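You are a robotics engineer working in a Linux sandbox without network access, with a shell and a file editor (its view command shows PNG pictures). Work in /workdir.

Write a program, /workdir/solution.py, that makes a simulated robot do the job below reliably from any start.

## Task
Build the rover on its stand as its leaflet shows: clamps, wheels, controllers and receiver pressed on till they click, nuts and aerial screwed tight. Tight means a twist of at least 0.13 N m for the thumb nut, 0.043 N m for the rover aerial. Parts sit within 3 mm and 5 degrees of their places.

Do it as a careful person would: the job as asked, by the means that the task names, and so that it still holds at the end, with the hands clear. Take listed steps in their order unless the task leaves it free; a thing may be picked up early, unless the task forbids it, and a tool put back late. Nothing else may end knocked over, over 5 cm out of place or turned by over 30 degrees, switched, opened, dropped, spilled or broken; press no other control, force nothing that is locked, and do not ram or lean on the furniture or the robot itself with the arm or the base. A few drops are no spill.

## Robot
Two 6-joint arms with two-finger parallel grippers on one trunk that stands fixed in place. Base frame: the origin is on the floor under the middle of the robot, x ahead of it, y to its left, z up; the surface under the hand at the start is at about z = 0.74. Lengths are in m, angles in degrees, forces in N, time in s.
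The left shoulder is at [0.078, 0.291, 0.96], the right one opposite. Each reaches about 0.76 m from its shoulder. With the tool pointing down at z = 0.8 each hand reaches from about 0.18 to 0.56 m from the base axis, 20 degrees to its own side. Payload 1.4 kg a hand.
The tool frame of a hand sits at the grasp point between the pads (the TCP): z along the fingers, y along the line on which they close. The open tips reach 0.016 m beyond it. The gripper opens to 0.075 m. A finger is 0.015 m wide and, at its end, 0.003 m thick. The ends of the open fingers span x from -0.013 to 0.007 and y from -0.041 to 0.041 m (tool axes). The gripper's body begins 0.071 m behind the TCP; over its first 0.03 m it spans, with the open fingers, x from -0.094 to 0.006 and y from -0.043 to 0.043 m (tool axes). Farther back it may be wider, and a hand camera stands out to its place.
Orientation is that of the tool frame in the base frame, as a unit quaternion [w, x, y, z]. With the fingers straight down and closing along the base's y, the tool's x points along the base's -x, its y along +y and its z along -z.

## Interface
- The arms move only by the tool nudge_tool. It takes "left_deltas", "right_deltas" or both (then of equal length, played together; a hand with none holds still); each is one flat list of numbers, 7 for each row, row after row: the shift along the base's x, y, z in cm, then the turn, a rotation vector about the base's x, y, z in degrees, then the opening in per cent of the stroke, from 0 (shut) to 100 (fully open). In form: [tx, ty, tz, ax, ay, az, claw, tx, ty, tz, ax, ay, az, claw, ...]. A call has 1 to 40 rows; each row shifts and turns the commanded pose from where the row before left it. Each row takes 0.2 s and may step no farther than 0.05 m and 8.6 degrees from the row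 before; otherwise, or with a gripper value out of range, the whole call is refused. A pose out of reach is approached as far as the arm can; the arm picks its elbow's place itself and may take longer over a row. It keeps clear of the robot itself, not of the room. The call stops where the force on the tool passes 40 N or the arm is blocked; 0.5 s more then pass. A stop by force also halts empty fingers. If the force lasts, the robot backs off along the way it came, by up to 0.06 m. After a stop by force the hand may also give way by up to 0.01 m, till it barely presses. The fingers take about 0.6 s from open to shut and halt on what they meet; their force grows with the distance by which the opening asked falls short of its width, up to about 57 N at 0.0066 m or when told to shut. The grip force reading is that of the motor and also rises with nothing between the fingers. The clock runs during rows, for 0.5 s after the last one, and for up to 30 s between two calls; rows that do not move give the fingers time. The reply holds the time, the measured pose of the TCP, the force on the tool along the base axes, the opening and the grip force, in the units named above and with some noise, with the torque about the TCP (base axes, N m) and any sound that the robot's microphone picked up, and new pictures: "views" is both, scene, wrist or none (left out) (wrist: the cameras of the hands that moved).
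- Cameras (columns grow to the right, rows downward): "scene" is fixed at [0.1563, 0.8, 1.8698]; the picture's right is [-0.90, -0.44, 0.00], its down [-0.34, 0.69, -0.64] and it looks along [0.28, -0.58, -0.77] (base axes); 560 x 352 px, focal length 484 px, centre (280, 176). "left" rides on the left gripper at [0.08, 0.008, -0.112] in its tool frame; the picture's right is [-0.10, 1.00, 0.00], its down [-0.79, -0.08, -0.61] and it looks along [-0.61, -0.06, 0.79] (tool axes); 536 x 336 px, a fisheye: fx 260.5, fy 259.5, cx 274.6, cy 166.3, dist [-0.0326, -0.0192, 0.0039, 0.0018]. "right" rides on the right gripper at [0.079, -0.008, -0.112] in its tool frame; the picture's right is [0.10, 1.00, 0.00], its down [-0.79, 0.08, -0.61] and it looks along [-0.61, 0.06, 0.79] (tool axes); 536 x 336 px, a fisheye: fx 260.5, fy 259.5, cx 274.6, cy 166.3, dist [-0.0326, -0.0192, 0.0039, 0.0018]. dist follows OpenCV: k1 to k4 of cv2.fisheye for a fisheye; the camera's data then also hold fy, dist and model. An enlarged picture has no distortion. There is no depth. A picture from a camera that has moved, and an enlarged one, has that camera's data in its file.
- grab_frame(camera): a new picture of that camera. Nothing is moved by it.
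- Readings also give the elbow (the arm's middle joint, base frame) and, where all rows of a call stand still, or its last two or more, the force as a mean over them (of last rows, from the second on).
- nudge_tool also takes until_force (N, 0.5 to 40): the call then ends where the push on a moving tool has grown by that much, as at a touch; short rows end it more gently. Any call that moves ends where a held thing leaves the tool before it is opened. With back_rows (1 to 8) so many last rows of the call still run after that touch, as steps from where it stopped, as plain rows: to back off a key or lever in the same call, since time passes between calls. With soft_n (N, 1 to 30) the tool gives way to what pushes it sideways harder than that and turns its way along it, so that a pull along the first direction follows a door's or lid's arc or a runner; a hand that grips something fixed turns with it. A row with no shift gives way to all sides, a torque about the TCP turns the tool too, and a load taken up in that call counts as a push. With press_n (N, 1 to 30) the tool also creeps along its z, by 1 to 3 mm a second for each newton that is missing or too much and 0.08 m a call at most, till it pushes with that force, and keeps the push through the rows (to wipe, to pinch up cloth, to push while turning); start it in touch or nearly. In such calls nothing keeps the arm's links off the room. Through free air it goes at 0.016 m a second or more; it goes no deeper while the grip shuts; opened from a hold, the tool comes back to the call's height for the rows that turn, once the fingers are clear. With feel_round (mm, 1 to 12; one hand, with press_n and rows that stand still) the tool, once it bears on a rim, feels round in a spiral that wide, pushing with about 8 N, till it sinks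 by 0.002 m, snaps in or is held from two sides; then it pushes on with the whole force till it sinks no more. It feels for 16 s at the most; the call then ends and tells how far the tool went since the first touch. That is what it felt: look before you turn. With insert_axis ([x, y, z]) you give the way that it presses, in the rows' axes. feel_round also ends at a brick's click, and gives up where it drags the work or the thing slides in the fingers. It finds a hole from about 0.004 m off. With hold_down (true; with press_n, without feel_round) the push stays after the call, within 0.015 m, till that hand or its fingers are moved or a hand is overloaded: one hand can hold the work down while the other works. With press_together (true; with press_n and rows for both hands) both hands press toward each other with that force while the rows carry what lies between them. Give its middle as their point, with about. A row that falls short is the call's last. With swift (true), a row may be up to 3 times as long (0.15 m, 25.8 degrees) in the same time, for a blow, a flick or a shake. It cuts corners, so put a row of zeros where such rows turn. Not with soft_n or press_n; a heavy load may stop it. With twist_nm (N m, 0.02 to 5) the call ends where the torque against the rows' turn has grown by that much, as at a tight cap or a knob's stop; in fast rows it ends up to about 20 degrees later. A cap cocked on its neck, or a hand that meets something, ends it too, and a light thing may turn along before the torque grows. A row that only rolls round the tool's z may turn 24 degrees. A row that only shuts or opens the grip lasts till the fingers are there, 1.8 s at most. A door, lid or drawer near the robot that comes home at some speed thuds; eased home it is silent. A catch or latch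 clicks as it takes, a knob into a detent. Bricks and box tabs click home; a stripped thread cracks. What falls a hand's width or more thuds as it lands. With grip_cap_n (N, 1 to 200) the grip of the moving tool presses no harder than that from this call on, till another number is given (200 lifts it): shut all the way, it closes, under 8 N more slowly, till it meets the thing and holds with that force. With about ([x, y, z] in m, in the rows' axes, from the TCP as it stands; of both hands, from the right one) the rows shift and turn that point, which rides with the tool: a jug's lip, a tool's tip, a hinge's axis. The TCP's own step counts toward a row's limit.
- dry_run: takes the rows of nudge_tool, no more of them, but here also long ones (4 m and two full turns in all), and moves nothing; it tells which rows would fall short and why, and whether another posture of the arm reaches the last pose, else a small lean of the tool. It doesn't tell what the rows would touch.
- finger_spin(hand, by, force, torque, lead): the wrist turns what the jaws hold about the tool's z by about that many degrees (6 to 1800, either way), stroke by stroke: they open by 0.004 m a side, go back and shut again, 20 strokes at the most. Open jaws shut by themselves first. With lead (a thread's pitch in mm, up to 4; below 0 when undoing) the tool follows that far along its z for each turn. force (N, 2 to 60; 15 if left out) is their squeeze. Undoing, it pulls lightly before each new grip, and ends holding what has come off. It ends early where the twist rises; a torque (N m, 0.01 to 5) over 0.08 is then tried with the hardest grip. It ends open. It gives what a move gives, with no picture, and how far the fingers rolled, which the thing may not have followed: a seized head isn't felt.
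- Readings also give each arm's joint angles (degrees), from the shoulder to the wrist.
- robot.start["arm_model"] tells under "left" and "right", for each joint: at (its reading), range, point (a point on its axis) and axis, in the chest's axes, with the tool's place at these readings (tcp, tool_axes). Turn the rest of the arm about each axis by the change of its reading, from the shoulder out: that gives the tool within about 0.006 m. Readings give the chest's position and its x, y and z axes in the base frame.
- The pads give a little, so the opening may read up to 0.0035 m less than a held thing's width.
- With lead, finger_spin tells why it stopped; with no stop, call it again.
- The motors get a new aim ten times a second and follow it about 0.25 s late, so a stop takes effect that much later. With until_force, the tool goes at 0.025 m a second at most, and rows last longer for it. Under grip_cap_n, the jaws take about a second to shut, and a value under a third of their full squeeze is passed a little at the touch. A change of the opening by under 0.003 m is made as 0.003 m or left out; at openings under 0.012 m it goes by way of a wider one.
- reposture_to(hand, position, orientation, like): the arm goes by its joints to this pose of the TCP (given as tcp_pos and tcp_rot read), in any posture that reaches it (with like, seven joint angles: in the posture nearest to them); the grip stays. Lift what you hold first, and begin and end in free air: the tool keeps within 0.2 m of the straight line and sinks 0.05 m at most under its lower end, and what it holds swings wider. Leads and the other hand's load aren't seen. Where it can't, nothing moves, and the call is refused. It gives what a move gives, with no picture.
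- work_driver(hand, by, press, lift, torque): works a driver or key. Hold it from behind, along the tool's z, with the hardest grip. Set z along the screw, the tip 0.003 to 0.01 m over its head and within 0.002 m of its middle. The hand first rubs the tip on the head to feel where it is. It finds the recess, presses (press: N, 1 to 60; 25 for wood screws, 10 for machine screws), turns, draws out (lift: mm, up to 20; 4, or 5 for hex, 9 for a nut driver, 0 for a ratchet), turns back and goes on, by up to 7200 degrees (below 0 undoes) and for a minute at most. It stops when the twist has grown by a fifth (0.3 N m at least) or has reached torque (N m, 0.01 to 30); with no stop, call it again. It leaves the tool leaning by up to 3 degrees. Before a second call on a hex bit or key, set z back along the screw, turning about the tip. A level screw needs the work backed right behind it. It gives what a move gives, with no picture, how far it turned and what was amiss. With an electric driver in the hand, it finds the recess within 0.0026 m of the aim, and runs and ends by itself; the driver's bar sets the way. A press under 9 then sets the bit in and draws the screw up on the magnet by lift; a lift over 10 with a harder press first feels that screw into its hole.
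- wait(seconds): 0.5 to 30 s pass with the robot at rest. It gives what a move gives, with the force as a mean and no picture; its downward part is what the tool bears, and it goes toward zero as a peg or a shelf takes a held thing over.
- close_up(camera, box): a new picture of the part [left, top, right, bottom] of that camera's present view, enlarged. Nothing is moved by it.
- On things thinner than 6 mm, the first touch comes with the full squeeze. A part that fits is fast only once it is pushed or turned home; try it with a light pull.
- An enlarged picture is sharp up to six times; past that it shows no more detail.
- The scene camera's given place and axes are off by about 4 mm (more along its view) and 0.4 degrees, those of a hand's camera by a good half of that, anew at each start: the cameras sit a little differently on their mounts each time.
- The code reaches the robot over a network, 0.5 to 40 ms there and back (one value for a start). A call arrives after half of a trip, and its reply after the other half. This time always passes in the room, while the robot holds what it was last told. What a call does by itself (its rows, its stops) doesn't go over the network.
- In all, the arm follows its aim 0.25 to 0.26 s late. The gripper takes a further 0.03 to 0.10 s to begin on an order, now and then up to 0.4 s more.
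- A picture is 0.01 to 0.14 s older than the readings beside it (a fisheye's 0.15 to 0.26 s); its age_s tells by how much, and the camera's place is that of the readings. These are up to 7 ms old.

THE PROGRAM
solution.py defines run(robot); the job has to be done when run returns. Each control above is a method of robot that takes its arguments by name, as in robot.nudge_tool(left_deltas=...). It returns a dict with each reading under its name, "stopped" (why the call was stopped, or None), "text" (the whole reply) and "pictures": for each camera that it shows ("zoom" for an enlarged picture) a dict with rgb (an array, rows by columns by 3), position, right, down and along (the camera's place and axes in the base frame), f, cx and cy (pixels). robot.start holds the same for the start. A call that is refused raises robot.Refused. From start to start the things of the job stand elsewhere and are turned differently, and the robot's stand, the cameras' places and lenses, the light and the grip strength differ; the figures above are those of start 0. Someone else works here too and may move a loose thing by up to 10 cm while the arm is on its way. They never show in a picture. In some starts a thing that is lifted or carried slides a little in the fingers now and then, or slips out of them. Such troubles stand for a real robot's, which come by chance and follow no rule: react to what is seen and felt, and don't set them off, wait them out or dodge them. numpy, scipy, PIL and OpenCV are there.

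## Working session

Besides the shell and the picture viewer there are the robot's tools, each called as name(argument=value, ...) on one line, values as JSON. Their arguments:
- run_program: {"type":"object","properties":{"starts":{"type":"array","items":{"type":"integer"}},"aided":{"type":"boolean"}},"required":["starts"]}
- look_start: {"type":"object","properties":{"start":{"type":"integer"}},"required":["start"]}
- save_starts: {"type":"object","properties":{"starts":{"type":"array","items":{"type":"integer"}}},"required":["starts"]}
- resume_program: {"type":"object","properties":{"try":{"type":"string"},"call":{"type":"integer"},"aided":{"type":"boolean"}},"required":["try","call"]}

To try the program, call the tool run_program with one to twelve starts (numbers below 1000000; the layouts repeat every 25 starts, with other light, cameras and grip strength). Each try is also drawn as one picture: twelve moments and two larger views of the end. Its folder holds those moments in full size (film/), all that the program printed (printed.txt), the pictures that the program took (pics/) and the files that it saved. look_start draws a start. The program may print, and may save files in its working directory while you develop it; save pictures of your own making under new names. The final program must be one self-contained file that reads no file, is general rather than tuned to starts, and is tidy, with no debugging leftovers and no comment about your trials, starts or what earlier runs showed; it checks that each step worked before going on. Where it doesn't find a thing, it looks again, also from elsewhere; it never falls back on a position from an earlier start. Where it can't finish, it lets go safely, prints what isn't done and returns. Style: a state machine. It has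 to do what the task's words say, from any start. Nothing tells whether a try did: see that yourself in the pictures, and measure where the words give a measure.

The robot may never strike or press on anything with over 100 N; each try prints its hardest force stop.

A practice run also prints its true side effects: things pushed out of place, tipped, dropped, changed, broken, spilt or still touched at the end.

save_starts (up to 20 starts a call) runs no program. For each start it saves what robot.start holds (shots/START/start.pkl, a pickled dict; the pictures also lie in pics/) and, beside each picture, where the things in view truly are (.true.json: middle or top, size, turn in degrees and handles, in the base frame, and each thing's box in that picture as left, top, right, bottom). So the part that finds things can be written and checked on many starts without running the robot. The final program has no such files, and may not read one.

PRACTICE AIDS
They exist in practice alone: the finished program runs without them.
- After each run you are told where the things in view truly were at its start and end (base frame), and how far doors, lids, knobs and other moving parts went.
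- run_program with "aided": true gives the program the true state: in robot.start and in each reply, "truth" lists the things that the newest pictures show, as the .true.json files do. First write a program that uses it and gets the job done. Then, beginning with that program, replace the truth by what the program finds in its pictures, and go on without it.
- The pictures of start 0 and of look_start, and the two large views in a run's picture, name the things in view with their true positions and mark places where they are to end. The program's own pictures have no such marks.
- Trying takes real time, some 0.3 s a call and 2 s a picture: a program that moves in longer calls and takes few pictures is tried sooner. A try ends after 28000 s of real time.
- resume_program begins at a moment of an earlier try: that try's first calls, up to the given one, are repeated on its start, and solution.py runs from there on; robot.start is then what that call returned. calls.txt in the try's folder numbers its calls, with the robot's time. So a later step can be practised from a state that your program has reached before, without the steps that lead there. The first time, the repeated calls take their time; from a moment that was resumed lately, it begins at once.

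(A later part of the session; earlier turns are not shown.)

```bash
cd /workdir; cat src/d_arms.py src/e_world.py
```

```text
from c_vision import *  #dev


# ---------------------------------------------------------------- the arms and their calibration

STROKE = 0.075
PLAY = 0.11
HOME = np.array([0, 10, 90, 80, 90, 0.0])
LAG = np.array([0.11, 0.33, 0.16, 0.13, 0.14, 0.14])
STIFFNESS = np.array([1.4, 1.4, 1.4, 0.175, 0.175, 0.175])
LONGEST_LEAD = 0.11


class Trouble(Exception):
    """A step did not come off as planned."""


def steps_between(A, B, length, angle):
    """Poses on the straight way from A to B, at most that many metres and degrees apart."""
    way, turn = B[:3, 3] - A[:3, 3], turn_vector(B[:3, :3] @ A[:3, :3].T)
    n = int(max(np.linalg.norm(way) / length, np.linalg.norm(turn) / angle)) + 1
    return [pose(turn_matrix(turn * k / n) @ A[:3, :3], A[:3, 3] + way * k / n) for k in range(1, n + 1)]


def gap(A, B):
    """The turn (degrees) and the shift (millimetres) from A to B, along the base's axes."""
    return np.r_[turn_vector(B[:3, :3] @ A[:3, :3].T), (B[:3, 3] - A[:3, 3]) / MM]


def beyond(M, x):
    """The pose whose gap from M is x."""
    return pose(turn_matrix(x[:3]) @ M[:3, :3], M[:3, 3] + x[3:] * MM)


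class Arm:
    """One arm. 'read' and 'aim' are poses as the robot counts them; all others are true poses."""

    def __init__(self, hand, robot):
        self.hand, self.robot = hand, robot
        self.calibration, self.play, self.yaw = Calibration(hand), 0.0, None
        self.claw, self.load, self.clicked, self.sag = 100.0, None, False, np.zeros(3)
        self.lens = {k: robot.start['pictures'][hand][k] for k in ('f', 'cx', 'cy')}
        self.update(robot.start)
        self.aim, self.other = self.read, None
        self.mount = inv(self.read) @ camera_pose(robot.start['pictures'][hand])

    def update(self, reply):
        w, x, y, z = reply[self.hand + '_tcp_rot']
        self.read = pose(Rotation.from_quat([x, y, z, w]).as_matrix(), reply[self.hand + '_tcp_pos'])
        self.q = np.delete(np.array(reply[self.hand + '_joint angles'], float), 2)
        self.width = reply[self.hand + '_grip_width']
        self.force = np.array(reply.get(self.hand + '_mean force', reply[self.hand + '_wrist_force']), float)
        self.torque = np.array(reply[self.hand + '_torque'], float)
        yaw = inverse(self.hand, self.read)[0]
        self.play = float(np.clip(self.play - (yaw - (self.yaw or yaw)), -PLAY, PLAY))
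        self.yaw = yaw

    @property
    def pose(self):
        return self.calibration.tool(self)

    def joints(self, M):
        """The joint readings at which the tool truly stands at a pose, or at each of a stack of poses."""
        base, tool = self.calibration.ends()
        return inverse(self.hand, inv(base) @ M @ inv(tool)) - self.calibration.offsets(self.play)

    def at(self, q):
        base, tool = self.calibration.ends()
        return base @ forward(self.hand, q + self.calibration.offsets(self.play)) @ tool

    def as_read(self, M):
        return forward(self.hand, self.joints(M))

    def room(self, M):
        """How many degrees the joints keep from their ends at a pose, or at a stack of poses; below 0 is out of reach."""
        q = self.joints(M)
        return np.minimum(np.minimum(q - LOW, HIGH - q).min(-1), q[..., 2] + self.calibration.x[2] - LOW[2])

    def send(self, aims, still=0, **options):
        """Plays aims as rows, then stands still; returns why the call was stopped, if it was."""
        rows = []
        for M in aims:
            for step in steps_between(self.aim, M, 0.048, 8.4):
                x = gap(self.aim, step)
                rows.append([*(x[3:] / 10), *x[:3], self.claw])
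                self.aim = step
        rows += [[0, 0, 0, 0, 0, 0, self.claw]] * still
        for i in range(0, len(rows), 40):
            deltas = {self.hand + '_deltas': [float(v) for row in rows[i:i + 40] for v in row]}
            self.reply = self.robot.nudge_tool(**deltas, **options)
            self.update(self.reply)
            self.clicked |= 'click' in self.reply['text'].lower()
            if self.reply['stopped']:
                self.other.update(self.reply)
                self.aim, self.other.aim = self.read, self.other.read
                return self.reply['stopped']
        return None

    def led(self, poses):
        """Aims for a way through poses, with each joint led by as much as its friction holds it back."""
        q = self.joints(np.array([self.pose, *poses]))
        ways = np.diff(q, axis=0)
        return [nudged(forward(self.hand, a), self.sag) for a in q[1:] + LAG * np.tanh(ways * len(ways) / 0.08)]

    def follow(self, poses, still=1):
        stopped = self.send(self.led(poses), still)
        if stopped:
            raise Trouble(f'the {self.hand} arm {stopped}')

    def line(self, M, step=0.012, still=1):
        self.follow(steps_between(self.pose, M, step, 400 * step), still)

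    def allow_for(self, miss):
        self.sag = np.clip(self.sag + 0.4 * miss, -2.5 * MM, 2.5 * MM)

    def settle(self, M, slack, point=np.eye(4), tries=3):
        """Goes to M anew until a frame on the tool rests within slack (millimetres along the base's axes) of its place."""
        for _ in range(tries):
            miss = (M @ point - self.pose @ point)[:3, 3]
            if (np.abs(miss) < np.array(slack) * MM).all():
                break
            self.allow_for(miss)
            self.line(M, still=0)

    def pushing(self, M, force, point=None, twist=0.0):
        """The aim that makes the soft joints, held at M, press with force (N) at point and twist about the vertical."""
        q, at = self.joints(M), inv(self.calibration.ends()[0]) @ pose(None, M[:3, 3] if point is None else point)
        motions = joint_motions(self.hand, q + self.calibration.offsets(self.play), at)
        torques = motions[3:].T @ np.asarray(force, float) * MM * 180 / np.pi + motions[2] * twist
        return forward(self.hand, q + torques / STIFFNESS)

    def lean_on(self, M, force, point, steps=2, still=1):
        """Leans, held at the tool pose M, with a force at a point."""
        way = gap(self.aim, self.pushing(M, force, point))
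        return self.send([beyond(self.aim, way * k / steps) for k in range(1, steps + 1)], still)

    def press(self, M, push, point, most=32):
        """Presses at a point along the direction push, ever harder, until something clicks or the arm can do no more."""
        while np.linalg.norm(gap(self.as_read(M), self.pushing(M, most * push, point))[3:]) * MM > LONGEST_LEAD:
            most -= 0.5
        for force in np.linspace(0, most, int(most / 5) + 2)[1:]:
            stopped = self.lean_on(M, force * push, point, steps=3)
            say('     press', force, gap(M, self.pose), self.force)  #dev
            if stopped or self.clicked or np.linalg.norm(np.cross(gap(M, self.pose)[3:], push)) > 7:
                break
        self.lean_on(M, 0.5 * push, point, steps=4)

    def open_to(self, width, still=2, **options):
        self.claw = float(np.clip(100 * width / STROKE, 0, 100))
        self.send([], still, **options)

    def look(self, centre, radius):
        """An enlarged picture of the ball of that radius round a point."""
        p = move(inv(self.pose @ self.calibration.mount @ self.mount), np.asarray(centre, float))
        angle, half = np.arctan2(np.hypot(p[0], p[1]), p[2]), self.lens['f'] * np.arctan(radius / np.linalg.norm(p))
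        uv = self.lens['f'] * angle * (1 - 0.04 * angle ** 2) * p[:2] / (np.hypot(p[0], p[1]) + 1e-9)
        half = np.clip(half, 42, 166)
        uv = np.clip(uv + (self.lens['cx'], self.lens['cy']), half, np.array([536, 336]) - half)
        reply = self.robot.close_up(camera=self.hand, box=[int(v) for v in (*(uv - half), *(uv + half))])
        view = view_of(reply['pictures']['zoom'])
        view.arm, view.q, view.play, view.read, view.width = self, self.q, self.play, self.read, self.width
        view.local = inv(self.read) @ view.pose
        view.pose, view.tool = self.calibration.camera(view), inv(self.calibration.mount @ view.local)
        return view


class Calibration:
    """What one arm misreads: six joint offsets, its base's pose, a turn of its camera and a shift of its tool."""

    def __init__(self, hand):
        self.hand, self.sights, self.x, self.camera_shift = hand, [], np.zeros(18), np.zeros(3)
        self.pivot, hidden = pose(None, forward(hand, HOME)[:3, 3]), np.eye(18)
        hidden[9:12, :6] = -joint_motions(hand, HOME, self.pivot)[3:]
        spread = hidden * [1, 0.8, 0.8, 3.5, 2.5, 3, 0.7, 0.7, 0.05, 10, 10, 5, 0.25, 0.25, 0.25, 1, 1, 2]
        self.covariance = spread @ spread.T
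        self.prior = np.linalg.inv(self.covariance)

    def offsets(self, play):
        return self.x[:6] + np.r_[play, np.zeros(5)]

    def ends(self):
        """The errors of base and tool, as motions."""
        return self.pivot @ small_pose(self.x[6:12]) @ inv(self.pivot), shift(*self.x[15:])

    @property
    def mount(self):
        """The camera's error, as a motion in the tool's frame."""
        return pose(turn_matrix(self.x[12:15])) @ pose(None, self.camera_shift)

    def tool(self, state):
        """The true pose that goes with a reading."""
        base, tool = self.ends()
        return base @ forward(self.hand, state.q + self.offsets(state.play)) @ inv(forward(self.hand, state.q)) @ state.read @ tool

    def camera(self, view):
        return self.tool(view) @ self.mount @ view.local

    def slopes(self, view, frame):
        """How a thing at frame seems to move in the view for each number, and the noise that no number explains."""
        tool = inv(frame) @ self.tool(view)
        J = -np.c_[joint_motions(self.hand, view.q + self.offsets(view.play), inv(self.ends()[0]) @ frame),
                   carry_over(inv(frame) @ self.pivot), carry_over(tool)]
        return J, 0.003 * np.outer(J[:, 0], J[:, 0]) + doubt([0.06, 0.06, 0.06, 0.3, 0.3, 0.3], tool)

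    def doubt(self, view, frame):
        """The covariance of where the view shows a thing that stands at frame."""
        J, noise = self.slopes(view, frame)
        return J @ self.covariance @ J.T + noise

    def add(self, view, frame, fit):
        """Learns from the sight of a thing whose place is known."""
        sight = SimpleNamespace(q=view.q, play=view.play, read=view.read, local=view.local, frame=frame, pose=fit.pose,
                                covariance=np.linalg.inv(fit.information + 1e-3 * np.eye(6)))
        self.sights = self.sights[:8] + self.sights[8:][-14:] + [sight]
        for _ in range(3 if len(self.sights) < 8 else 1):
            information, pull = self.prior.copy(), -self.prior @ self.x
            for sight in self.sights:
                J, noise = self.slopes(sight, sight.frame)
                miss = six_numbers(inv(sight.frame) @ self.camera(sight) @ sight.pose)
                noise = noise + sight.covariance
                odd = miss @ np.linalg.solve(noise + J @ self.covariance @ J.T, miss)
                weight = np.linalg.inv(noise) / max(1.0, odd / 15)
                information += J.T @ weight @ J
                pull += J.T @ weight @ miss
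            self.covariance = np.linalg.inv(information)
            self.x = self.x + self.covariance @ pull
from d_arms import *  #dev


# ---------------------------------------------------------------- finding things on the table

def kind(count, signs, rests=((np.eye(3), 0),), period=360):
    """How many there are, their signs (a paint, its middle in mm, its area in mm2), the ways they lie, their symmetry."""
    return SimpleNamespace(count=count, signs=signs, rests=[shift(z=z) @ pose(R) for R, z in rests], period=period)


KINDS = {
    'chassis': kind(1, [('orange', (-90, 0, 4), 100, 1500), ('dark', (0, 0, 5), 9000, 40000)], [(None, STAND / MM)]),
    'rack': kind(2, [('wood', (62, 0, 5), 5000, 26000)]),
    'holder': kind(1, [('wood', (0, 0, 5), 500, 3500)], period=90),
    'deck': kind(1, [('blue', (0, 0, 4), 3500, 16000)]),
    'battery': kind(1, [('blue', (0, 0, 12), 900, 5500)], period=180),
    'clamp': kind(2, [('orange', (0, 0, 3), 250, 2400)], [(rx(90), 7.85)]),
    'motor': kind(4, [('red', (0, 0, -14.6), 50, 600)], [(ry(90), 9.9)]),
    'nut': kind(2, [('red', (0, 0, 7), 120, 900)], period=10),
    'controller': kind(2, [('red', (0, 0, 5), 50, 1500), ('any', (0, 0, 8), 200, 2400)], period=180),
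    'receiver': kind(1, [('dark', (0, 0, 7), 200, 2000), ('any', (0, 0, 7), 300, 2400)]),
    'wheel': kind(4, [('yellow', (0, 0, 0), 200, 2500)], [(rx(-90), 27.3)], 180),
    'aerial': kind(1, [('black', (0, 0, 30), 300, 2500)], [(None, 0), (ry(90), 6)]),
}
WORK_AREA = np.array([[0.22, -0.78], [0.84, 0.56]])


def surface(solids, spacing=2.5 * MM):
    """Points along all edges of the solids, and more sparsely over their ends."""
    points = []
    for s in solids:
        ends = list(s.corners[s.edges[:, :2]])
        for ring in np.split(s.corners, 2):
            lines = [(ring[0], ring[1], ring[3], ring[2])] if len(ring) == 4 else []
            for a, b, c, d in lines:
                n = int(np.linalg.norm(b - a) / (3 * spacing)) + 2
                ends += list(zip(np.linspace(a, b, n)[1:-1], np.linspace(c, d, n)[1:-1]))
        points += [np.linspace(a, b, int(np.linalg.norm(b - a) / spacing) + 2) for a, b in ends]
    points = np.vstack(points)
    return points[np.unique(np.round(points / (0.5 * spacing)), axis=0, return_index=True)[1]]


SURFACES = {name: surface(solids) for name, solids in MODELS.items()}


class Thing:
    """A thing that lies loose (on the table, in one of its rests), or rides on a parent: the chassis or an arm."""

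    def __init__(self, name, M, merit=0.0, rest=None):
        self.name, self.local, self.parent, self.merit, self.rest = name, M, None, merit, rest
        self.home, self.spread = None, 8.0

    @property
    def pose(self):
        return self.local if self.parent is None else self.parent.pose @ self.local

    @property
    def solids(self):
        return MODELS[self.name]

    def put(self, M, parent=None):
        self.parent, self.local = parent, M if parent is None else inv(parent.pose) @ M


def with_contents(name):
    return MODELS[name] + [s.moved(M) for inner, M in CONTENTS.get(name, []) for s in MODELS[inner]]


def within_reach(point):
    near = min(np.linalg.norm(point[:2] - shoulder(hand)[:2]) for hand in SIDE) < 0.78
    return near and (point[:2] > WORK_AREA[0]).all() and (point[:2] < WORK_AREA[1]).all()


def blobs(view, paint, height, areas, others):
    """The places on the table of the patches of a paint that have the right size and belong to nothing known."""
    mask = (view.busy() if paint == 'any' else view.paints()[PAINTS.index(paint)] > 0.5).astype(np.uint8)
    for solids, M in others:
        for s in solids:
            corners = move(M, s.corners)
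            if corners[:, 2].min() > 0.01 and s.paint != 'wood':
                cv2.fillConvexPoly(mask, cv2.convexHull(np.round(view.pixel(corners)).astype(np.int32)), 0)
    scale = view.f * MM / np.linalg.norm(view.ground(view.size / 2, height) - view.pose[:3, 3])
    brush = np.ones((int(2 * scale) * 2 + 1,) * 2, np.uint8)
    mask = cv2.morphologyEx(mask, cv2.MORPH_CLOSE, brush)
    if paint in ('any', 'black', 'dark'):
        mask = cv2.morphologyEx(mask, cv2.MORPH_OPEN, brush)
    _, _, stats, middles = cv2.connectedComponentsWithStats(mask)
    for pixels, uv in zip(stats[1:, 4], middles[1:]):
        point, right, below = view.ground(uv + [(0, 0), (1, 0), (0, 1)], height)
        area = pixels * abs(np.cross(right - point, below - point)[2]) / MM ** 2
        if areas[0] < area < areas[1] and within_reach(point):
            yield point


def recognise(view, name, rest, spot, point, others):
    """The best pose of a kind of thing that lies with its spot at point, and the merit of the fit."""
    sort, solids, back = KINDS[name], with_contents(name), inv(view.pose)
    size = np.linalg.norm(SURFACES[name] - spot, axis=1).max()
    scale = view.f / move(back, point)[2]
    reach = (0.009 + 0.2 * size) * scale
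    view = view.crop(view.pixel(move(back, point)), reach + (size + 0.03) * scale)
    cell, finds = int(np.clip(round(size * scale / 20), 1, 4)), []
    for yaw in np.arange(0, sort.period, 10 if size > 0.05 else 15):
        M = pose(rz(yaw)) @ rest
        M[:3, 3] = point - M[:3, :3] @ spot
        edges, faces = outline(view, solids, back @ M, others, 100), patches(view, solids, back @ M, others, 70)
        if len(edges[0]) >= 12:
            step, score = slide(view, back @ M, edges, faces, cell, reach)
            M[:3, 3] += view.ground(view.pixel(move(back, point)) + step, point[2]) - point
            finds.append((score, M))
    best = (np.eye(4), 0.0)
    for _, M in sorted(finds, key=lambda f: -f[0])[:3]:
        fit = snap(view, solids, back @ M, back @ M, doubt([0.5, 0.5, 8, 6, 6, 0.5], level(M)), others,
                   (3 * cell + 2, 2 * cell + 2, cell + 2, 3, 3, 2, 2))
        shown = len(patches(view, solids, fit.pose, others)[1]) / max(len(patches(view, solids, fit.pose)[1]), 1)
        merit = fit.found * paint_match(view, solids, fit.pose, others) * min(1.0, 0.4 + shown)
        best = max(best, (view.pose @ fit.pose, merit), key=lambda b: b[1])
    return best


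def overlap(one, two):
    """Whether two things would stand in each other."""
    if 'rack' in (one.name, two.name):
        return False
    small, large = sorted((one, two), key=lambda t: np.ptp(SURFACES[t.name], axis=0).prod())
    points, shape = move(inv(large.pose) @ small.pose, SURFACES[small.name]), SURFACES[large.name]
    return np.mean(((points > shape.min(0) - MM) & (points < shape.max(0) + MM)).all(1)) > 0.3


def detect(view, names, known, others):
    """The things of these kinds that a view shows beside the known ones, best first; others may hide them."""
    finds, things = [], []
    for name in names:
        for (paint, spot, *areas), rest in itertools.product(KINDS[name].signs, KINDS[name].rests):
            spot = np.array(spot) * MM
            finds += [Thing(name, *recognise(view, name, rest, spot, point, others), rest)
                      for point in blobs(view, paint, TABLE + move(rest, spot)[2], areas, others)]
    for thing in sorted(finds, key=lambda t: -t.merit):
        wanted = sum(t.name == thing.name for t in known + things) < KINDS[thing.name].count
        if wanted and thing.merit > 0.28 and not any(overlap(thing, t) for t in known + things):
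            things.append(thing)
    return things


def overview(robot):
    """The work area as the scene camera sees it, pieced together from enlarged pictures."""
    whole = view_of(robot.start['pictures']['scene'])
    corners = np.array([(x, y, TABLE) for x in WORK_AREA[:, 0] for y in WORK_AREA[:, 1]])
    corners = move(inv(whole.pose), corners)
    uv = whole.pixel(corners)
    low, high = np.maximum(uv.min(0), 0).astype(int), np.minimum(uv.max(0), whole.size).astype(int)
    zoom = corners[:, 2].mean() / whole.f / (0.9 * MM)
    tile, area = (whole.size / zoom).astype(int), cv2.convexHull(uv.astype(np.float32))
    centre = (whole.centre - low) * zoom
    size = tuple(int(v) for v in (high - low) * zoom)
    rgb = np.zeros(size[::-1] + (3,), np.uint8)
    starts = [np.linspace(a, b - t, int((b - a - t) / (t - 4)) + 2).astype(int) for a, b, t in zip(low, high, tile)]
    for corner in itertools.product(*starts):
        frame = (corner + tile * np.array([(0, 0), (1, 0), (1, 1), (0, 1)])).astype(np.float32)
        if cv2.intersectConvexConvex(area, frame)[0] > 0.05 * np.prod(tile):
            picture = robot.close_up(camera='scene', box=[int(v) for v in (*frame[0], *frame[2])])['pictures']['zoom']
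            k = whole.f * zoom / picture['f']
            warp = np.array([[k, 0, centre[0] - k * picture['cx']], [0, k, centre[1] - k * picture['cy']]])
            cv2.warpAffine(np.ascontiguousarray(picture['rgb']), warp, size, rgb, borderMode=cv2.BORDER_TRANSPARENT)
    return View(rgb, whole.f * zoom, centre, whole.pose)
```

```bash
cd /workdir; cat src/f_plan.py
```

```text
from e_world import *  #dev


# ---------------------------------------------------------------- grips and where the hand fits

PAD = np.array([0, 0, 11 * MM])
LEANS = range(-30, 56, 5)
HOVER, HEADROOM = 0.045, 0.095
FIRST_TURN = 45


def pinches(sites, width, leans=LEANS, cost=0.0, yaws=(0, 180)):
    """Ways to pinch a lying part. A site has the closing line as its y, and its origin where the fingertips end."""
    found = []
    for site, lean, yaw in itertools.product(sites, leans, yaws):
        R, a = tool_axes(yaw, lean), np.radians(abs(lean))
        M = site @ pose(R, UP * (5 * np.cos(a) + 6 * np.sin(a)) * MM - R @ PAD)
        found.append(SimpleNamespace(pose=M, width=width * MM, cost=cost + abs(lean - 15) / 100))
    return found


def about_x(height, angle):
    return shift(z=height) @ pose(rx(angle))


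def shaft_pinches():
    """Pinches of a motor's shaft, each as near to the collar as the outline of the fingers allows."""
    face = np.array([(x, 0, z) for z in np.arange(-5, 16.1) for x in (6, np.interp(z, (-5.5, 16), (-22, -5.6)))]) * MM
    grips = pinches([about_x(9.9, roll) @ shift(z=-5.5) for roll in range(-40, 50, 10)], 5, range(-30, 31, 10))
    for grip in grips:
        x, y, z = move(grip.pose, face).T / MM
        grip.pose = shift(20.3 - x[np.hypot(y, z - 9.9) < 4].min()) @ grip.pose
    return grips


CROSS = pose(rz(90))
GRIPS = {
    'motor': shaft_pinches()
    + pinches([about_x(9.9, roll) @ shift(-13, 0, -3) for roll in range(-30, 31, 10)], 20, range(-30, 51, 10), 0.5)
    + pinches([shift(-8, 0, 5) @ CROSS], 41.1, cost=1),
    'clamp': pinches([shift(x, -4.2, 2.5) for x in (-32, -26, -16, 16, 26, 32)], 8.4, range(-35, 51, 5)),
    'wheel': pinches([shift(x, 0, 36) for x in (-8, 0, 8)], 20),
    'battery': pinches([shift(0, 0, 8)], 34.8) + pinches([shift(x, 0, 8) for x in (-22, 22)], 34.8, cost=1)
    + pinches([shift(0, 0, 8) @ CROSS], 69.8, cost=2),
    'deck': pinches([shift(0, 0, 1.8)], 52) + pinches([shift(x, 0, 1.8) for x in (-30, 30)], 52, cost=0.5)
    + pinches([shift(x, 0, 1.8) for x in (-65, 65)], 52, cost=1.5),
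    'nut': pinches([shift(z=5.5)], 19.6, yaws=(0,)),
    'controller': pinches([shift(z=9.5) @ CROSS], 26.9) + pinches([shift(z=9.5)], 19.6, cost=0.3),
    'receiver': pinches([shift(z=6.5) @ CROSS], 33.8) + pinches([shift(z=6.5)], 21.8, cost=0.3),
    'aerial': pinches([shift(z=15)], 12.2, yaws=(0,)),
}
TURNS = {'motor': 4, 'clamp': 2, 'battery': 2, 'controller': 2, 'nut': 24, 'aerial': 24}


@functools.lru_cache
def likenesses(name):
    """The turns of a part that leave it looking the same."""
    n = TURNS.get(name, 1)
    return np.array([pose(rz(360 * k / n)) for k in range(n)])


@functools.lru_cache
def grip_poses(name):
    """The tool's pose in the part's frame, for each likeness and grip."""
    return likenesses(name)[:, None] @ inv(KINDS[name].rests[0]) @ np.array([grip.pose for grip in GRIPS[name]])


def way_out(T):
    """The direction in which open fingers come to and leave the tool pose T."""
    d = UP - T[..., 2:3, 1] * T[..., :3, 1] - 0.2 * T[..., :3, 2]
    return d / np.linalg.norm(d, axis=-1, keepdims=True)


@functools.lru_cache(64)
def hand_shape(width):
    """The hand's faces and corners; its body counts as some millimetres larger than it is."""
    solids = fingers(width) + PALM
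    extra = np.array([0, 0.5, 2] * 2 + [4] * len(PALM)) * MM
    return (np.vstack([s.normals for s in solids]), np.concatenate([s.offsets + e for s, e in zip(solids, extra)]),
            np.vstack([s.corners for s in solids]), np.repeat(extra, 8))


def clearance(T, width, points):
    """How far the hand keeps from the points and from the table."""
    normals, offsets, corners, extra = hand_shape(round(width, 3))
    least = (move(T, corners)[:, 2] - extra).min() - TABLE
    local = move(inv(T), points)
    local = local[(np.abs(local[:, 1]) < corners[:, 1].max() + 0.005) & (local[:, 2] < 0.022)]
    return min(least, (local @ normals.T - offsets).reshape(len(local), len(offsets) // 6, 6).max(2).min(initial=1))


def wrist_clear(arm, T, points):
    frames = links(arm.hand, inverse(arm.hand, T))
    joints = np.array([move(frames[2], np.array([-ELBOW_STEP, 0, FORE - 0.06])), frames[3][:3, 3], frames[4][:3, 3]])
    low = joints[joints[:, 2] < points[:, 2].max(initial=0) + 0.047]
    return joints[:, 2].min() > TABLE + 0.047 and all(np.linalg.norm(points - j, axis=1).min() > 0.047 for j in low)


class Station:
    """A part's pose, where it is to be taken or left (along way_in), with what stands round it. Rates the grips there."""

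    def __init__(self, name, M, around, way_in=None, thing=None, skewed=False, turning=False):
        self.name, self.pose, self.around, self.way_in, self.thing, self.turning = name, M, around, way_in, thing, turning
        self.tools, self.own, self.known = M @ grip_poses(name), move(thing.pose if thing else M, SURFACES[name]), {}
        self.slacks = ((3, 0), (1.5, 0.3)) if way_in is not None else ((14, 1), (9, 1.3)) if skewed else ((7, 0), (4, 0.3), (2.5, 0.8))

    def strain(self, arm):
        """For each likeness and grip, a cost that grows near the ends of the arm's reach; beyond them it is infinite."""
        if arm not in self.known:
            T = self.tools
            room = np.minimum(arm.room(T), arm.room(nudged(T, HOVER * way_out(T))) + 1)
            lowest = (T[..., 2, :3] @ hand_shape(0.01)[2].T - hand_shape(0.01)[3]).min(-1) + T[..., 2, 3]
            cost = np.where((room > 1) & (lowest > TABLE), 1.5 * np.exp(-np.abs(room) / 8), np.inf)
            self.known[arm] = np.maximum(cost, np.roll(cost, FIRST_TURN // 15, 0)) if self.turning else cost
        return self.known[arm]

    def space(self, v, g):
        """The widest opening that there is room for, and the cost of how tight it is; or None."""
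        if (v, g) not in self.known:
            T, width = self.tools[v, g], GRIPS[self.name][g].width
            around = self.around[np.abs(self.around - T[:3, 3] + 0.09 * T[:3, 2]).max(1) < 0.15]
            points, self.known[v, g] = np.vstack([around, self.own]), None
            shut = [(nudged(T, d * (UP if self.way_in is None else self.way_in)), width, around) for d in (0, 0.012)]
            for slack, cost in self.slacks:
                opening, least = min(width + 2 * slack * MM, STROKE), 2.5 * MM
                for trial in shut + [(nudged(T, d * way_out(T)), opening, points) for d in (0, 0.01, 0.025, HOVER)]:
                    least = min(least, clearance(*trial)) if least > 0.6 * MM else least
                if least > 0.6 * MM:
                    self.known[v, g] = opening, cost + 0.5 * (2.5 - least / MM)
                    break
        return self.known[v, g]

    def hold(self, arm, g):
        """The best way for the arm to have grip g here, or None."""
        strain = self.strain(arm)[:, g]
        for v in np.argsort(strain)[:min(np.isfinite(strain).sum(), 10)]:
            if self.space(v, g) and wrist_clear(arm, self.tools[v, g], self.around):
                opening, cost = self.space(v, g)
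                return SimpleNamespace(thing=self.thing, tool=self.tools[v, g], part=self.pose @ likenesses(self.name)[v],
                                       width=GRIPS[self.name][g].width, opening=opening, cost=cost + strain[v])
        return None

    def can_take(self, arms):
        return any(self.hold(arm, g) for arm in arms for g in np.argsort(self.strain(arm).min(0)))


def cheapest(options):
    return min((option for option in options if option), key=lambda option: option.cost, default=None)


def hopes(arms, sources, targets):
    """For each way to pair them, the least that each grip can cost, going by the arms' reach alone."""
    own = np.array([grip.cost for grip in GRIPS[sources[0].name]])
    return [(own + source.strain(arm).min(0) + target.strain(arm).min(0), arm, source, target)
            for arm, source, target in itertools.product(arms, sources, targets)]


def hope(arms, sources, targets):
    return min(costs.min() for costs, *_ in hopes(arms, sources, targets))


def best_carry(arms, sources, targets):
    """The best way for one arm to carry a part from one of the sources to one of the targets, or None."""
    options = [(cost, g, *pair) for costs, *pair in hopes(arms, sources, targets) for g, cost in enumerate(costs)]
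    best = None
    for least, g, arm, source, target in sorted(options, key=lambda option: option[0]):
        if least >= (best.cost - 0.1 if best else np.inf):
            break
        leave = target.hold(arm, g)
        take = leave and source.hold(arm, g)
        if take:
            cost = GRIPS[source.name][g].cost + take.cost + leave.cost
            best = cheapest([best, SimpleNamespace(arm=arm, take=take, leave=leave, cost=cost, staged=False)])
    return best


def poke(arms, point, push, around):
    """An arm and the pose in which its shut fingers best press on a point along the direction push; or None."""
    tips = np.array([(x, y, 16) for x in (-5.6, 6) for y in (-2.8, 2.8)]) * MM
    found = []
    for yaw, lean, roll in itertools.product(range(-90, 91, 15), range(10, 71, 10), (0, -90, 90)):
        R = tool_axes(yaw, lean) @ rz(roll)
        reach = tips @ R.T @ push
        T = pose(R, point - R @ tips[reach > reach.max() - 0.5 * MM].mean(0))
        for arm in arms if R[:, 2] @ push > 0.3 else ():
            room = min(arm.room(nudged(T, -d * push)) for d in (0, 0.025))
            found.append((1.5 * np.exp(-room / 8) + 2 - 2 * R[:, 2] @ push + abs(roll) / 300, room, arm, T))
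    for _, room, arm, T in sorted(found, key=lambda f: f[0]):
        if room > 2 and all(clearance(nudged(T, -d * push), 0.0, around) > 2.5 * MM for d in (0, 0.012, 0.025)) \
                and wrist_clear(arm, T, around):
            return arm, T
    return None


def longest_run(free):
    """The longest run of true entries, counted downward round a ring."""
    count, best = len(free), []
    for first in range(count):
        run = list(itertools.takewhile(lambda v: free[v], ((first - k) % count for k in range(count))))
        best = max(best, run, key=len)
    return best


def best_arc(arms, station):
    """An arm and its tool poses along the longest clockwise turn of a part on its stud."""
    options = [(longest_run(station.strain(arm)[:, g] < 1.1), arm, g) for arm in arms for g in range(station.tools.shape[1])]
    best = (None, [])
    for run, arm, g in sorted(options, key=lambda option: -len(option[0])):
        if len(run) > len(best[1]):
            run = longest_run([v in run and bool(station.space(v, g)) and station.space(v, g)[1] < 0.8
                               and wrist_clear(arm, station.tools[v, g], station.around) for v in range(len(station.tools))])
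            best = max(best, (arm, station.tools[run, g]), key=lambda b: len(b[1]))
    return best


def best_drag(arms, thing, around):
    """An arm and the two tool poses between which its shut fingers drag a part to a freer place; or None."""
    shape = move(thing.pose, SURFACES[thing.name])
    middle, others = shape.mean(0), cKDTree(around[:, :2])
    now, ways = others.query(shape[:, :2])[0].min(), []
    for angle, length in itertools.product(range(0, 360, 20), (0.03, 0.06, 0.09, 0.12)):
        way = rz(angle)[:, 0] * length
        room = [others.query(shape[::3, :2] + k * way[:2])[0].min() for k in np.linspace(0, 1, 10)[1:]]
        far = min(np.linalg.norm((middle + way - shoulder(hand))[:2]) for hand in SIDE)
        if min(room) > min(now, 6 * MM) and within_reach(middle + 1.2 * way):
            ways.append((max(far - 0.6, 0) * 30 - min(room[-1], 0.03) * 30 + 3 * length, way))
    for _, way in sorted(ways, key=lambda w: w[0])[:8]:
        for ahead in (0, 0.008, 0.016):
            spot = middle + ahead * way / np.linalg.norm(way)
            top = shape[np.linalg.norm((shape - spot)[:, :2], axis=1) < 7 * MM, 2]
            arm, T = len(top) and poke(arms, np.r_[spot[:2], top.max()], -UP, around) or (None, None)
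            if arm and arm.room(nudged(T, way)) > 2 and all(clearance(nudged(T, k * way), 0.0, around) > MM for k in (0.5, 1)):
                return arm, T, nudged(T, way)
    return None
```

```bash
cd /workdir; cat src/g_job.py
```

```text
from f_plan import *  #dev


# ---------------------------------------------------------------- the job

PARK = np.array([0, -50, 110, 85, 90, 0.0])
STANCES = ((25, 0, 0), (25, 0, 70), (35, 35, 30), (55, 0, 0), (40, 0, 0, 0.22), (35, -35, -30), (25, 0, -70), (10, 0, 0))
SEARCH_ORDER = (('chassis',), ('rack',), ('holder', 'deck', 'battery'),
                ('clamp', 'motor', 'nut', 'controller', 'receiver', 'wheel', 'aerial'))
SWEEP = [(x, y) for i, y in enumerate((-0.09, -0.27, -0.45, 0.09, 0.27, 0.45)) for x in (0.38, 0.55, 0.72)[::(-1) ** i]]
THREADS = {'nut': SimpleNamespace(length=4.6, pitch=0.8, tight=0.13, grip=50),
           'aerial': SimpleNamespace(length=4.6, pitch=0.8, tight=0.043, grip=28)}


class Seat:
    """A part's place on its base. The part comes from the side way, can first touch at the height rim (mm), is in
    its seat below the height inside, and is then left to rest, pressed till it clicks, poked home or screwed down."""

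    def __init__(self, name, base, home, rim, inside, finish='rest', way=(0, 0, 1), poses=None):
        self.name, self.base, self.home, self.poses = name, base, home, poses or [home]
        self.rim, self.inside, self.finish, self.way = rim * MM, inside * MM, finish, np.array(way, float)
        self.sway = ((0,), (0,))
        self.thing, self.fast, self.done = None, False, False


def motor_seat(x, side):
    """A motor comes down a little too far out, to pass the socket, and then moves in, to pass the wall."""
    seat = Seat('motor', 'chassis', shift(x, side * 35.4, 10) @ pose(rz(90 * side) @ ry(90)), SOCKET_TOP, 2.5)
    seat.sway = ((16.5, 18.5), (-0.6, 1.4))
    return seat


def clamp_seat(x):
    """A clamp is held with a finger under it, so it is left with its peg half in, leaning away from the hand."""
    poses = [shift(x, 0, SOCKET_TOP - 3.8) @ pose(ry(10) @ rx(side)) @ shift(z=12) @ CROSS for side in (-4, 4)]
    return Seat('clamp', 'chassis', shift(x, 0, SOCKET_TOP) @ CROSS, 5, 1.8, 'poke', poses=poses)


def screw_seat(name, x, foot, top):
    """A threaded part is left where its thread begins."""
    start = foot + THREADS[name].length
    return Seat(name, 'deck', shift(x, 0, foot), top - start, (top - start) / 2, 'screw', poses=[shift(x, 0, start)])


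def leaflet():
    """The steps in the leaflet's order; within a step, the far places come first."""
    corners = list(itertools.product((AXLE, -AXLE), (1, -1)))
    return [*[motor_seat(x, s) for x, s in corners], clamp_seat(AXLE), clamp_seat(-AXLE),
            *[Seat('wheel', 'chassis', shift(x, s * 64, 10) @ pose(rz(90 - 90 * s) @ rx(-90)), 11, 6, 'click', (0, s, 0))
              for x, s in corners],
            Seat('battery', 'chassis', np.eye(4), 5.4, 2.7),
            Seat('deck', 'chassis', shift(z=POST_TOP), STUD_TOP - POST_TOP, 3),
            *[screw_seat('nut', x, DECK_FLOOR, STUD_TOP - POST_TOP) for x in (POST, -POST)],
            *[Seat('controller', 'deck', shift(x, 0, DECK_FLOOR) @ CROSS, 4.3, 2.8, 'click') for x in (CONTROLLER_X, -CONTROLLER_X)],
            Seat('receiver', 'deck', shift(RECEIVER_X, 0, DECK_FLOOR) @ CROSS, 4.3, 2.8, 'click'),
            screw_seat('aerial', MAST, MAST_FOOT, MAST_TOP)]


class Workbench:
    """The two arms and what is known of the things before them, with the basic moves and looks."""

    def __init__(self, robot):
        self.robot, self.arms = robot, [Arm(hand, robot) for hand in SIDE]
        self.arms[0].other, self.arms[1].other = self.arms[::-1]
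        self.things, self.frame = [], []

    @property
    def chassis(self):
        return self.frame[0]

    def loose(self, name):
        return [t for t in self.things if t.name == name and t.parent is None]

    def missing(self):
        return [name for name in KINDS if sum(t.name == name for t in self.things) < KINDS[name].count]

    def points(self, without=None):
        return np.vstack([move(t.pose, SURFACES[t.name]) for t in self.things if t is not without and t.parent not in self.arms])

    def bodies(self, view, *without):
        """All that may hide something in a view."""
        back = inv(view.pose)
        near = [t for t in self.things if t not in without
                and view.inside(view.pixel(move(back @ t.pose, SURFACES[t.name][::5])), -10).any()]
        hands = []
        if hasattr(view, 'arm'):
            other = view.arm.other
            hands = [(fingers(round(view.width, 4)), view.tool), (fingers(round(other.width, 4)), back @ other.pose)]
        return [(t.solids, back @ t.pose) for t in near] + hands

    # ------------------------------------------------------------ moving

    def travel(self, arm, M, still=1):
        """Goes to M by the joints, with the other arm out of the way."""
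        self.park(arm.other)
        self.swing(arm, M, still)

    def park(self, arm):
        if np.abs(inverse(arm.hand, arm.aim) - PARK).max() > 15:
            self.swing(arm, arm.at(PARK), 0)

    def swing(self, arm, M, still):
        """Keeps hand and load high enough over all that stands on the table."""
        shape = hand_shape(STROKE)[2]
        if arm.load:
            shape = np.vstack([shape, move(arm.load.local, SURFACES[arm.load.name][::10])])
        ceiling = max(TABLE + HEADROOM, self.points()[:, 2].max() + 0.02 if self.things else 0)
        start, end = arm.q, arm.joints(M)
        path = []
        for q in np.linspace(start, end, int(np.abs(end - start).max() / 6) + 2):
            P = arm.at(q)
            P = nudged(P, UP * max(0, ceiling - move(P, shape)[:, 2].min()))
            path.append(arm.at(np.clip(arm.joints(P), LOW, HIGH)))
        arm.sag = arm.sag / 2
        arm.follow(path + [M], still)

    def viewpoint(self, arm, target, lean, side=0.0, roll=0.0, distance=0.11):
        """A tool pose that shows the target, leaned as asked or as much more as the arm's reach needs."""
        for more in range(0, 60, 5):
            R = tool_axes(heading(target - shoulder(arm.hand)), lean + more, side) @ rz(roll)
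            M = pose(R, target - distance * R[:, 2])
            M[2, 3] += max(0, TABLE + HEADROOM - move(M, hand_shape(STROKE)[2])[:, 2].min())
            if arm.room(M) > 4:
                return M
        return None

    def nearest_arm(self, point):
        return min(self.arms, key=lambda arm: np.linalg.norm(point - shoulder(arm.hand)))

    # ------------------------------------------------------------ looking

    def sight_chassis(self, view, tries=12):
        """The chassis's pose as a hand's view shows it, or None. The arm's calibration learns from the sight."""
        calibration, known = view.arm.calibration, self.chassis.pose
        solids = self.chassis.solids + [s.moved(t.local) for t in self.frame[1:] for s in t.solids]
        guess, others = inv(view.pose) @ known, self.bodies(view, *self.frame)
        fit = locate(view, solids, guess, 2 * calibration.doubt(view, known) + doubt([0.1] * 3 + [0.4] * 3), others, tries)
        trace('chassis', view, fit, solids, others, guess)  #dev
        if fit.found < 0.5:
            return None
        calibration.add(view, known, fit)
        view.pose = calibration.camera(view)
        return view.pose @ fit.pose

    def measure_camera(self, arm):
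        """Finds how the camera sits on the hand from how it sees the fingers."""
        arm.open_to(0.03)
        view = arm.look(move(arm.pose, np.array([0, 0, -0.005])), 0.04)
        solids = fingers(round(view.width, 4), 'grey')
        fit = locate(view, solids, view.tool, doubt([0.2, 0.2, 0.2, 2, 2, 4], inv(view.tool)))
        trace('fingers', view, fit, solids, (), view.tool)  #dev
        arm.open_to(STROKE, 3)
        if fit.found > 0.4:
            tip = np.array([0, 0, 0.01])
            arm.calibration.camera_shift = tip - move(inv(view.tool) @ fit.pose, tip)

    def calibrate(self, arm):
        """Looks at the chassis from many sides; returns how often it was found."""
        target = move(self.chassis.pose, np.array([0, 0, 0.01]))
        stances = [M for M in (self.viewpoint(arm, target, *stance) for stance in STANCES) if M is not None]
        seen = 0
        for i, M in enumerate(stances):
            self.travel(arm, M, 2)
            if i == 0:
                self.measure_camera(arm)
            seen += self.sight_chassis(arm.look(target, 0.125), 150 if seen < 3 else 40) is not None
        return seen

    def add(self, thing):
        """Notes a thing with what it holds. The wheels stand in their racks as they will sit on that side of the rover."""
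        self.things.append(thing)
        say('   found', thing.name, thing.pose[:3, 3] / MM, thing.merit)  #dev
        if thing.name == 'chassis':
            thing.put(pose(rz(heading(thing.pose[:, 0])), (*thing.pose[:2, 3], TABLE + STAND)))
            self.frame = [thing]
        for name, M in CONTENTS.get(thing.name, []):
            if name in self.missing():
                if name == 'wheel' and thing.pose[1, 3] < self.chassis.pose[1, 3]:
                    M = M @ pose(ry(180))
                self.things.append(Thing(name, thing.pose @ M))
                self.things[-1].home = thing

    def discover(self, view):
        """Notes all missing things that a view shows."""
        for names in SEARCH_ORDER:
            if self.frame or 'chassis' in names:
                for thing in detect(view, [n for n in names if n in self.missing()], self.things, self.bodies(view)):
                    self.add(thing)

    def look_from_above(self):
        for arm in self.arms:
            self.park(arm)
        view = overview(self.robot)
        keep(f'overview{len(self.things) or ""}', (view.rgb, view.f, view.centre, view.pose))  #dev
        self.discover(view)

    def look_round(self, point, lean=15):
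        """Looks for missing things round a point on the table, with a hand's camera."""
        point = np.r_[point[:2], TABLE]
        arm = self.nearest_arm(point)
        M = self.viewpoint(arm, point, lean, distance=0.18)
        if M is not None:
            arm.claw = 100.0
            self.travel(arm, M, 2)
            view = arm.look(point, 0.17)
            trace('round', view, Fit(inv(view.pose) @ self.chassis.pose), self.chassis.solids, (), inv(view.pose) @ self.chassis.pose)  #dev
            self.discover(view)

    def sweep(self, names):
        """Looks over the whole table, patch by patch, until none of these kinds is missing."""
        for x, y in SWEEP:
            if set(names) & set(self.missing()):
                self.look_round((x, self.chassis.pose[1, 3] + y))

    # ------------------------------------------------------------ planning

    def staging_places(self, thing):
        """Poses on free parts of the table where a part can be laid down to be taken anew."""
        shape, around = SURFACES[thing.name][::7], cKDTree(self.points(thing)[:, :2])
        sort, middle, places = KINDS[thing.name], self.chassis.pose[1, 3], []
        for yaw in range(0, 20 if thing.name in THREADS else sort.period, 20):
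            spots = [pose(rz(yaw), (x, middle + y, TABLE)) @ sort.rests[0]
                     for x in np.arange(0.32, 0.57, 0.04) for y in np.arange(-0.42, 0.33, 0.04)]
            places += [M for M in spots if around.query(move(M, shape)[:, :2], distance_upper_bound=0.022)[0].min() > 1]
        return places[::1 + len(places) // 250]

    def base_of(self, seat):
        return next(t for t in self.frame if t.name == seat.base)

    def targets(self, seat):
        M, around = self.base_of(seat).pose, self.points(seat.thing)
        return [Station(seat.name, M @ P, around, M[:3, :3] @ seat.way, turning=seat.finish == 'screw') for P in seat.poses]

    def sources(self, things, skews):
        """The stations of loose parts; at a skew, the shutting fingers are left to turn the part by that much."""
        return [Station(t.name, t.pose @ level(t.pose) @ pose(rz(skew)) @ inv(level(t.pose)), self.points(t), thing=t,
                        skewed=skew != 0) for t in things for skew in skews if not (skew and t.home)]

    def by_stage(self, sources, targets):
        """The best carry of a part to a staging place from which it can go to one of the targets."""
        thing, found = sources[0].thing, []
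        around = self.points(thing)
        stages = [Station(thing.name, P, around, UP) for P in self.staging_places(thing)]
        costs = [hope(self.arms, sources, [s]) + hope(self.arms, [s], targets) for s in stages]
        for i in np.argsort(costs)[:min(np.isfinite(costs).sum(), 12)]:
            first = best_carry(self.arms, sources, [stages[i]])
            second = first and best_carry(self.arms, [Station(thing.name, stages[i].pose, around)], targets)
            if second:
                first.cost, first.staged = first.cost + second.cost, True
                found.append(first)
            if len(found) == 4:
                break
        return cheapest(found)

    def route(self, things, seat):
        """The next carry toward a seat: straight there if one grip suits both ends, else to a staging place."""
        targets = self.targets(seat)
        for skews in ((0,), (-15, 15), (-30, 30)):
            sources = [s for s in self.sources(things, skews) if s.can_take(self.arms)]
            direct = [s for s in sources if s.thing.rest is not None or s.thing.home]
            best = best_carry(self.arms, direct, targets) if direct else None
            if best and best.cost < 4:
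                return best
            for source in sorted(sources, key=lambda s: min(s.strain(arm).min() for arm in self.arms)):
                best = cheapest([best, self.by_stage([source], targets)])
                if best:
                    return best
        return None
```

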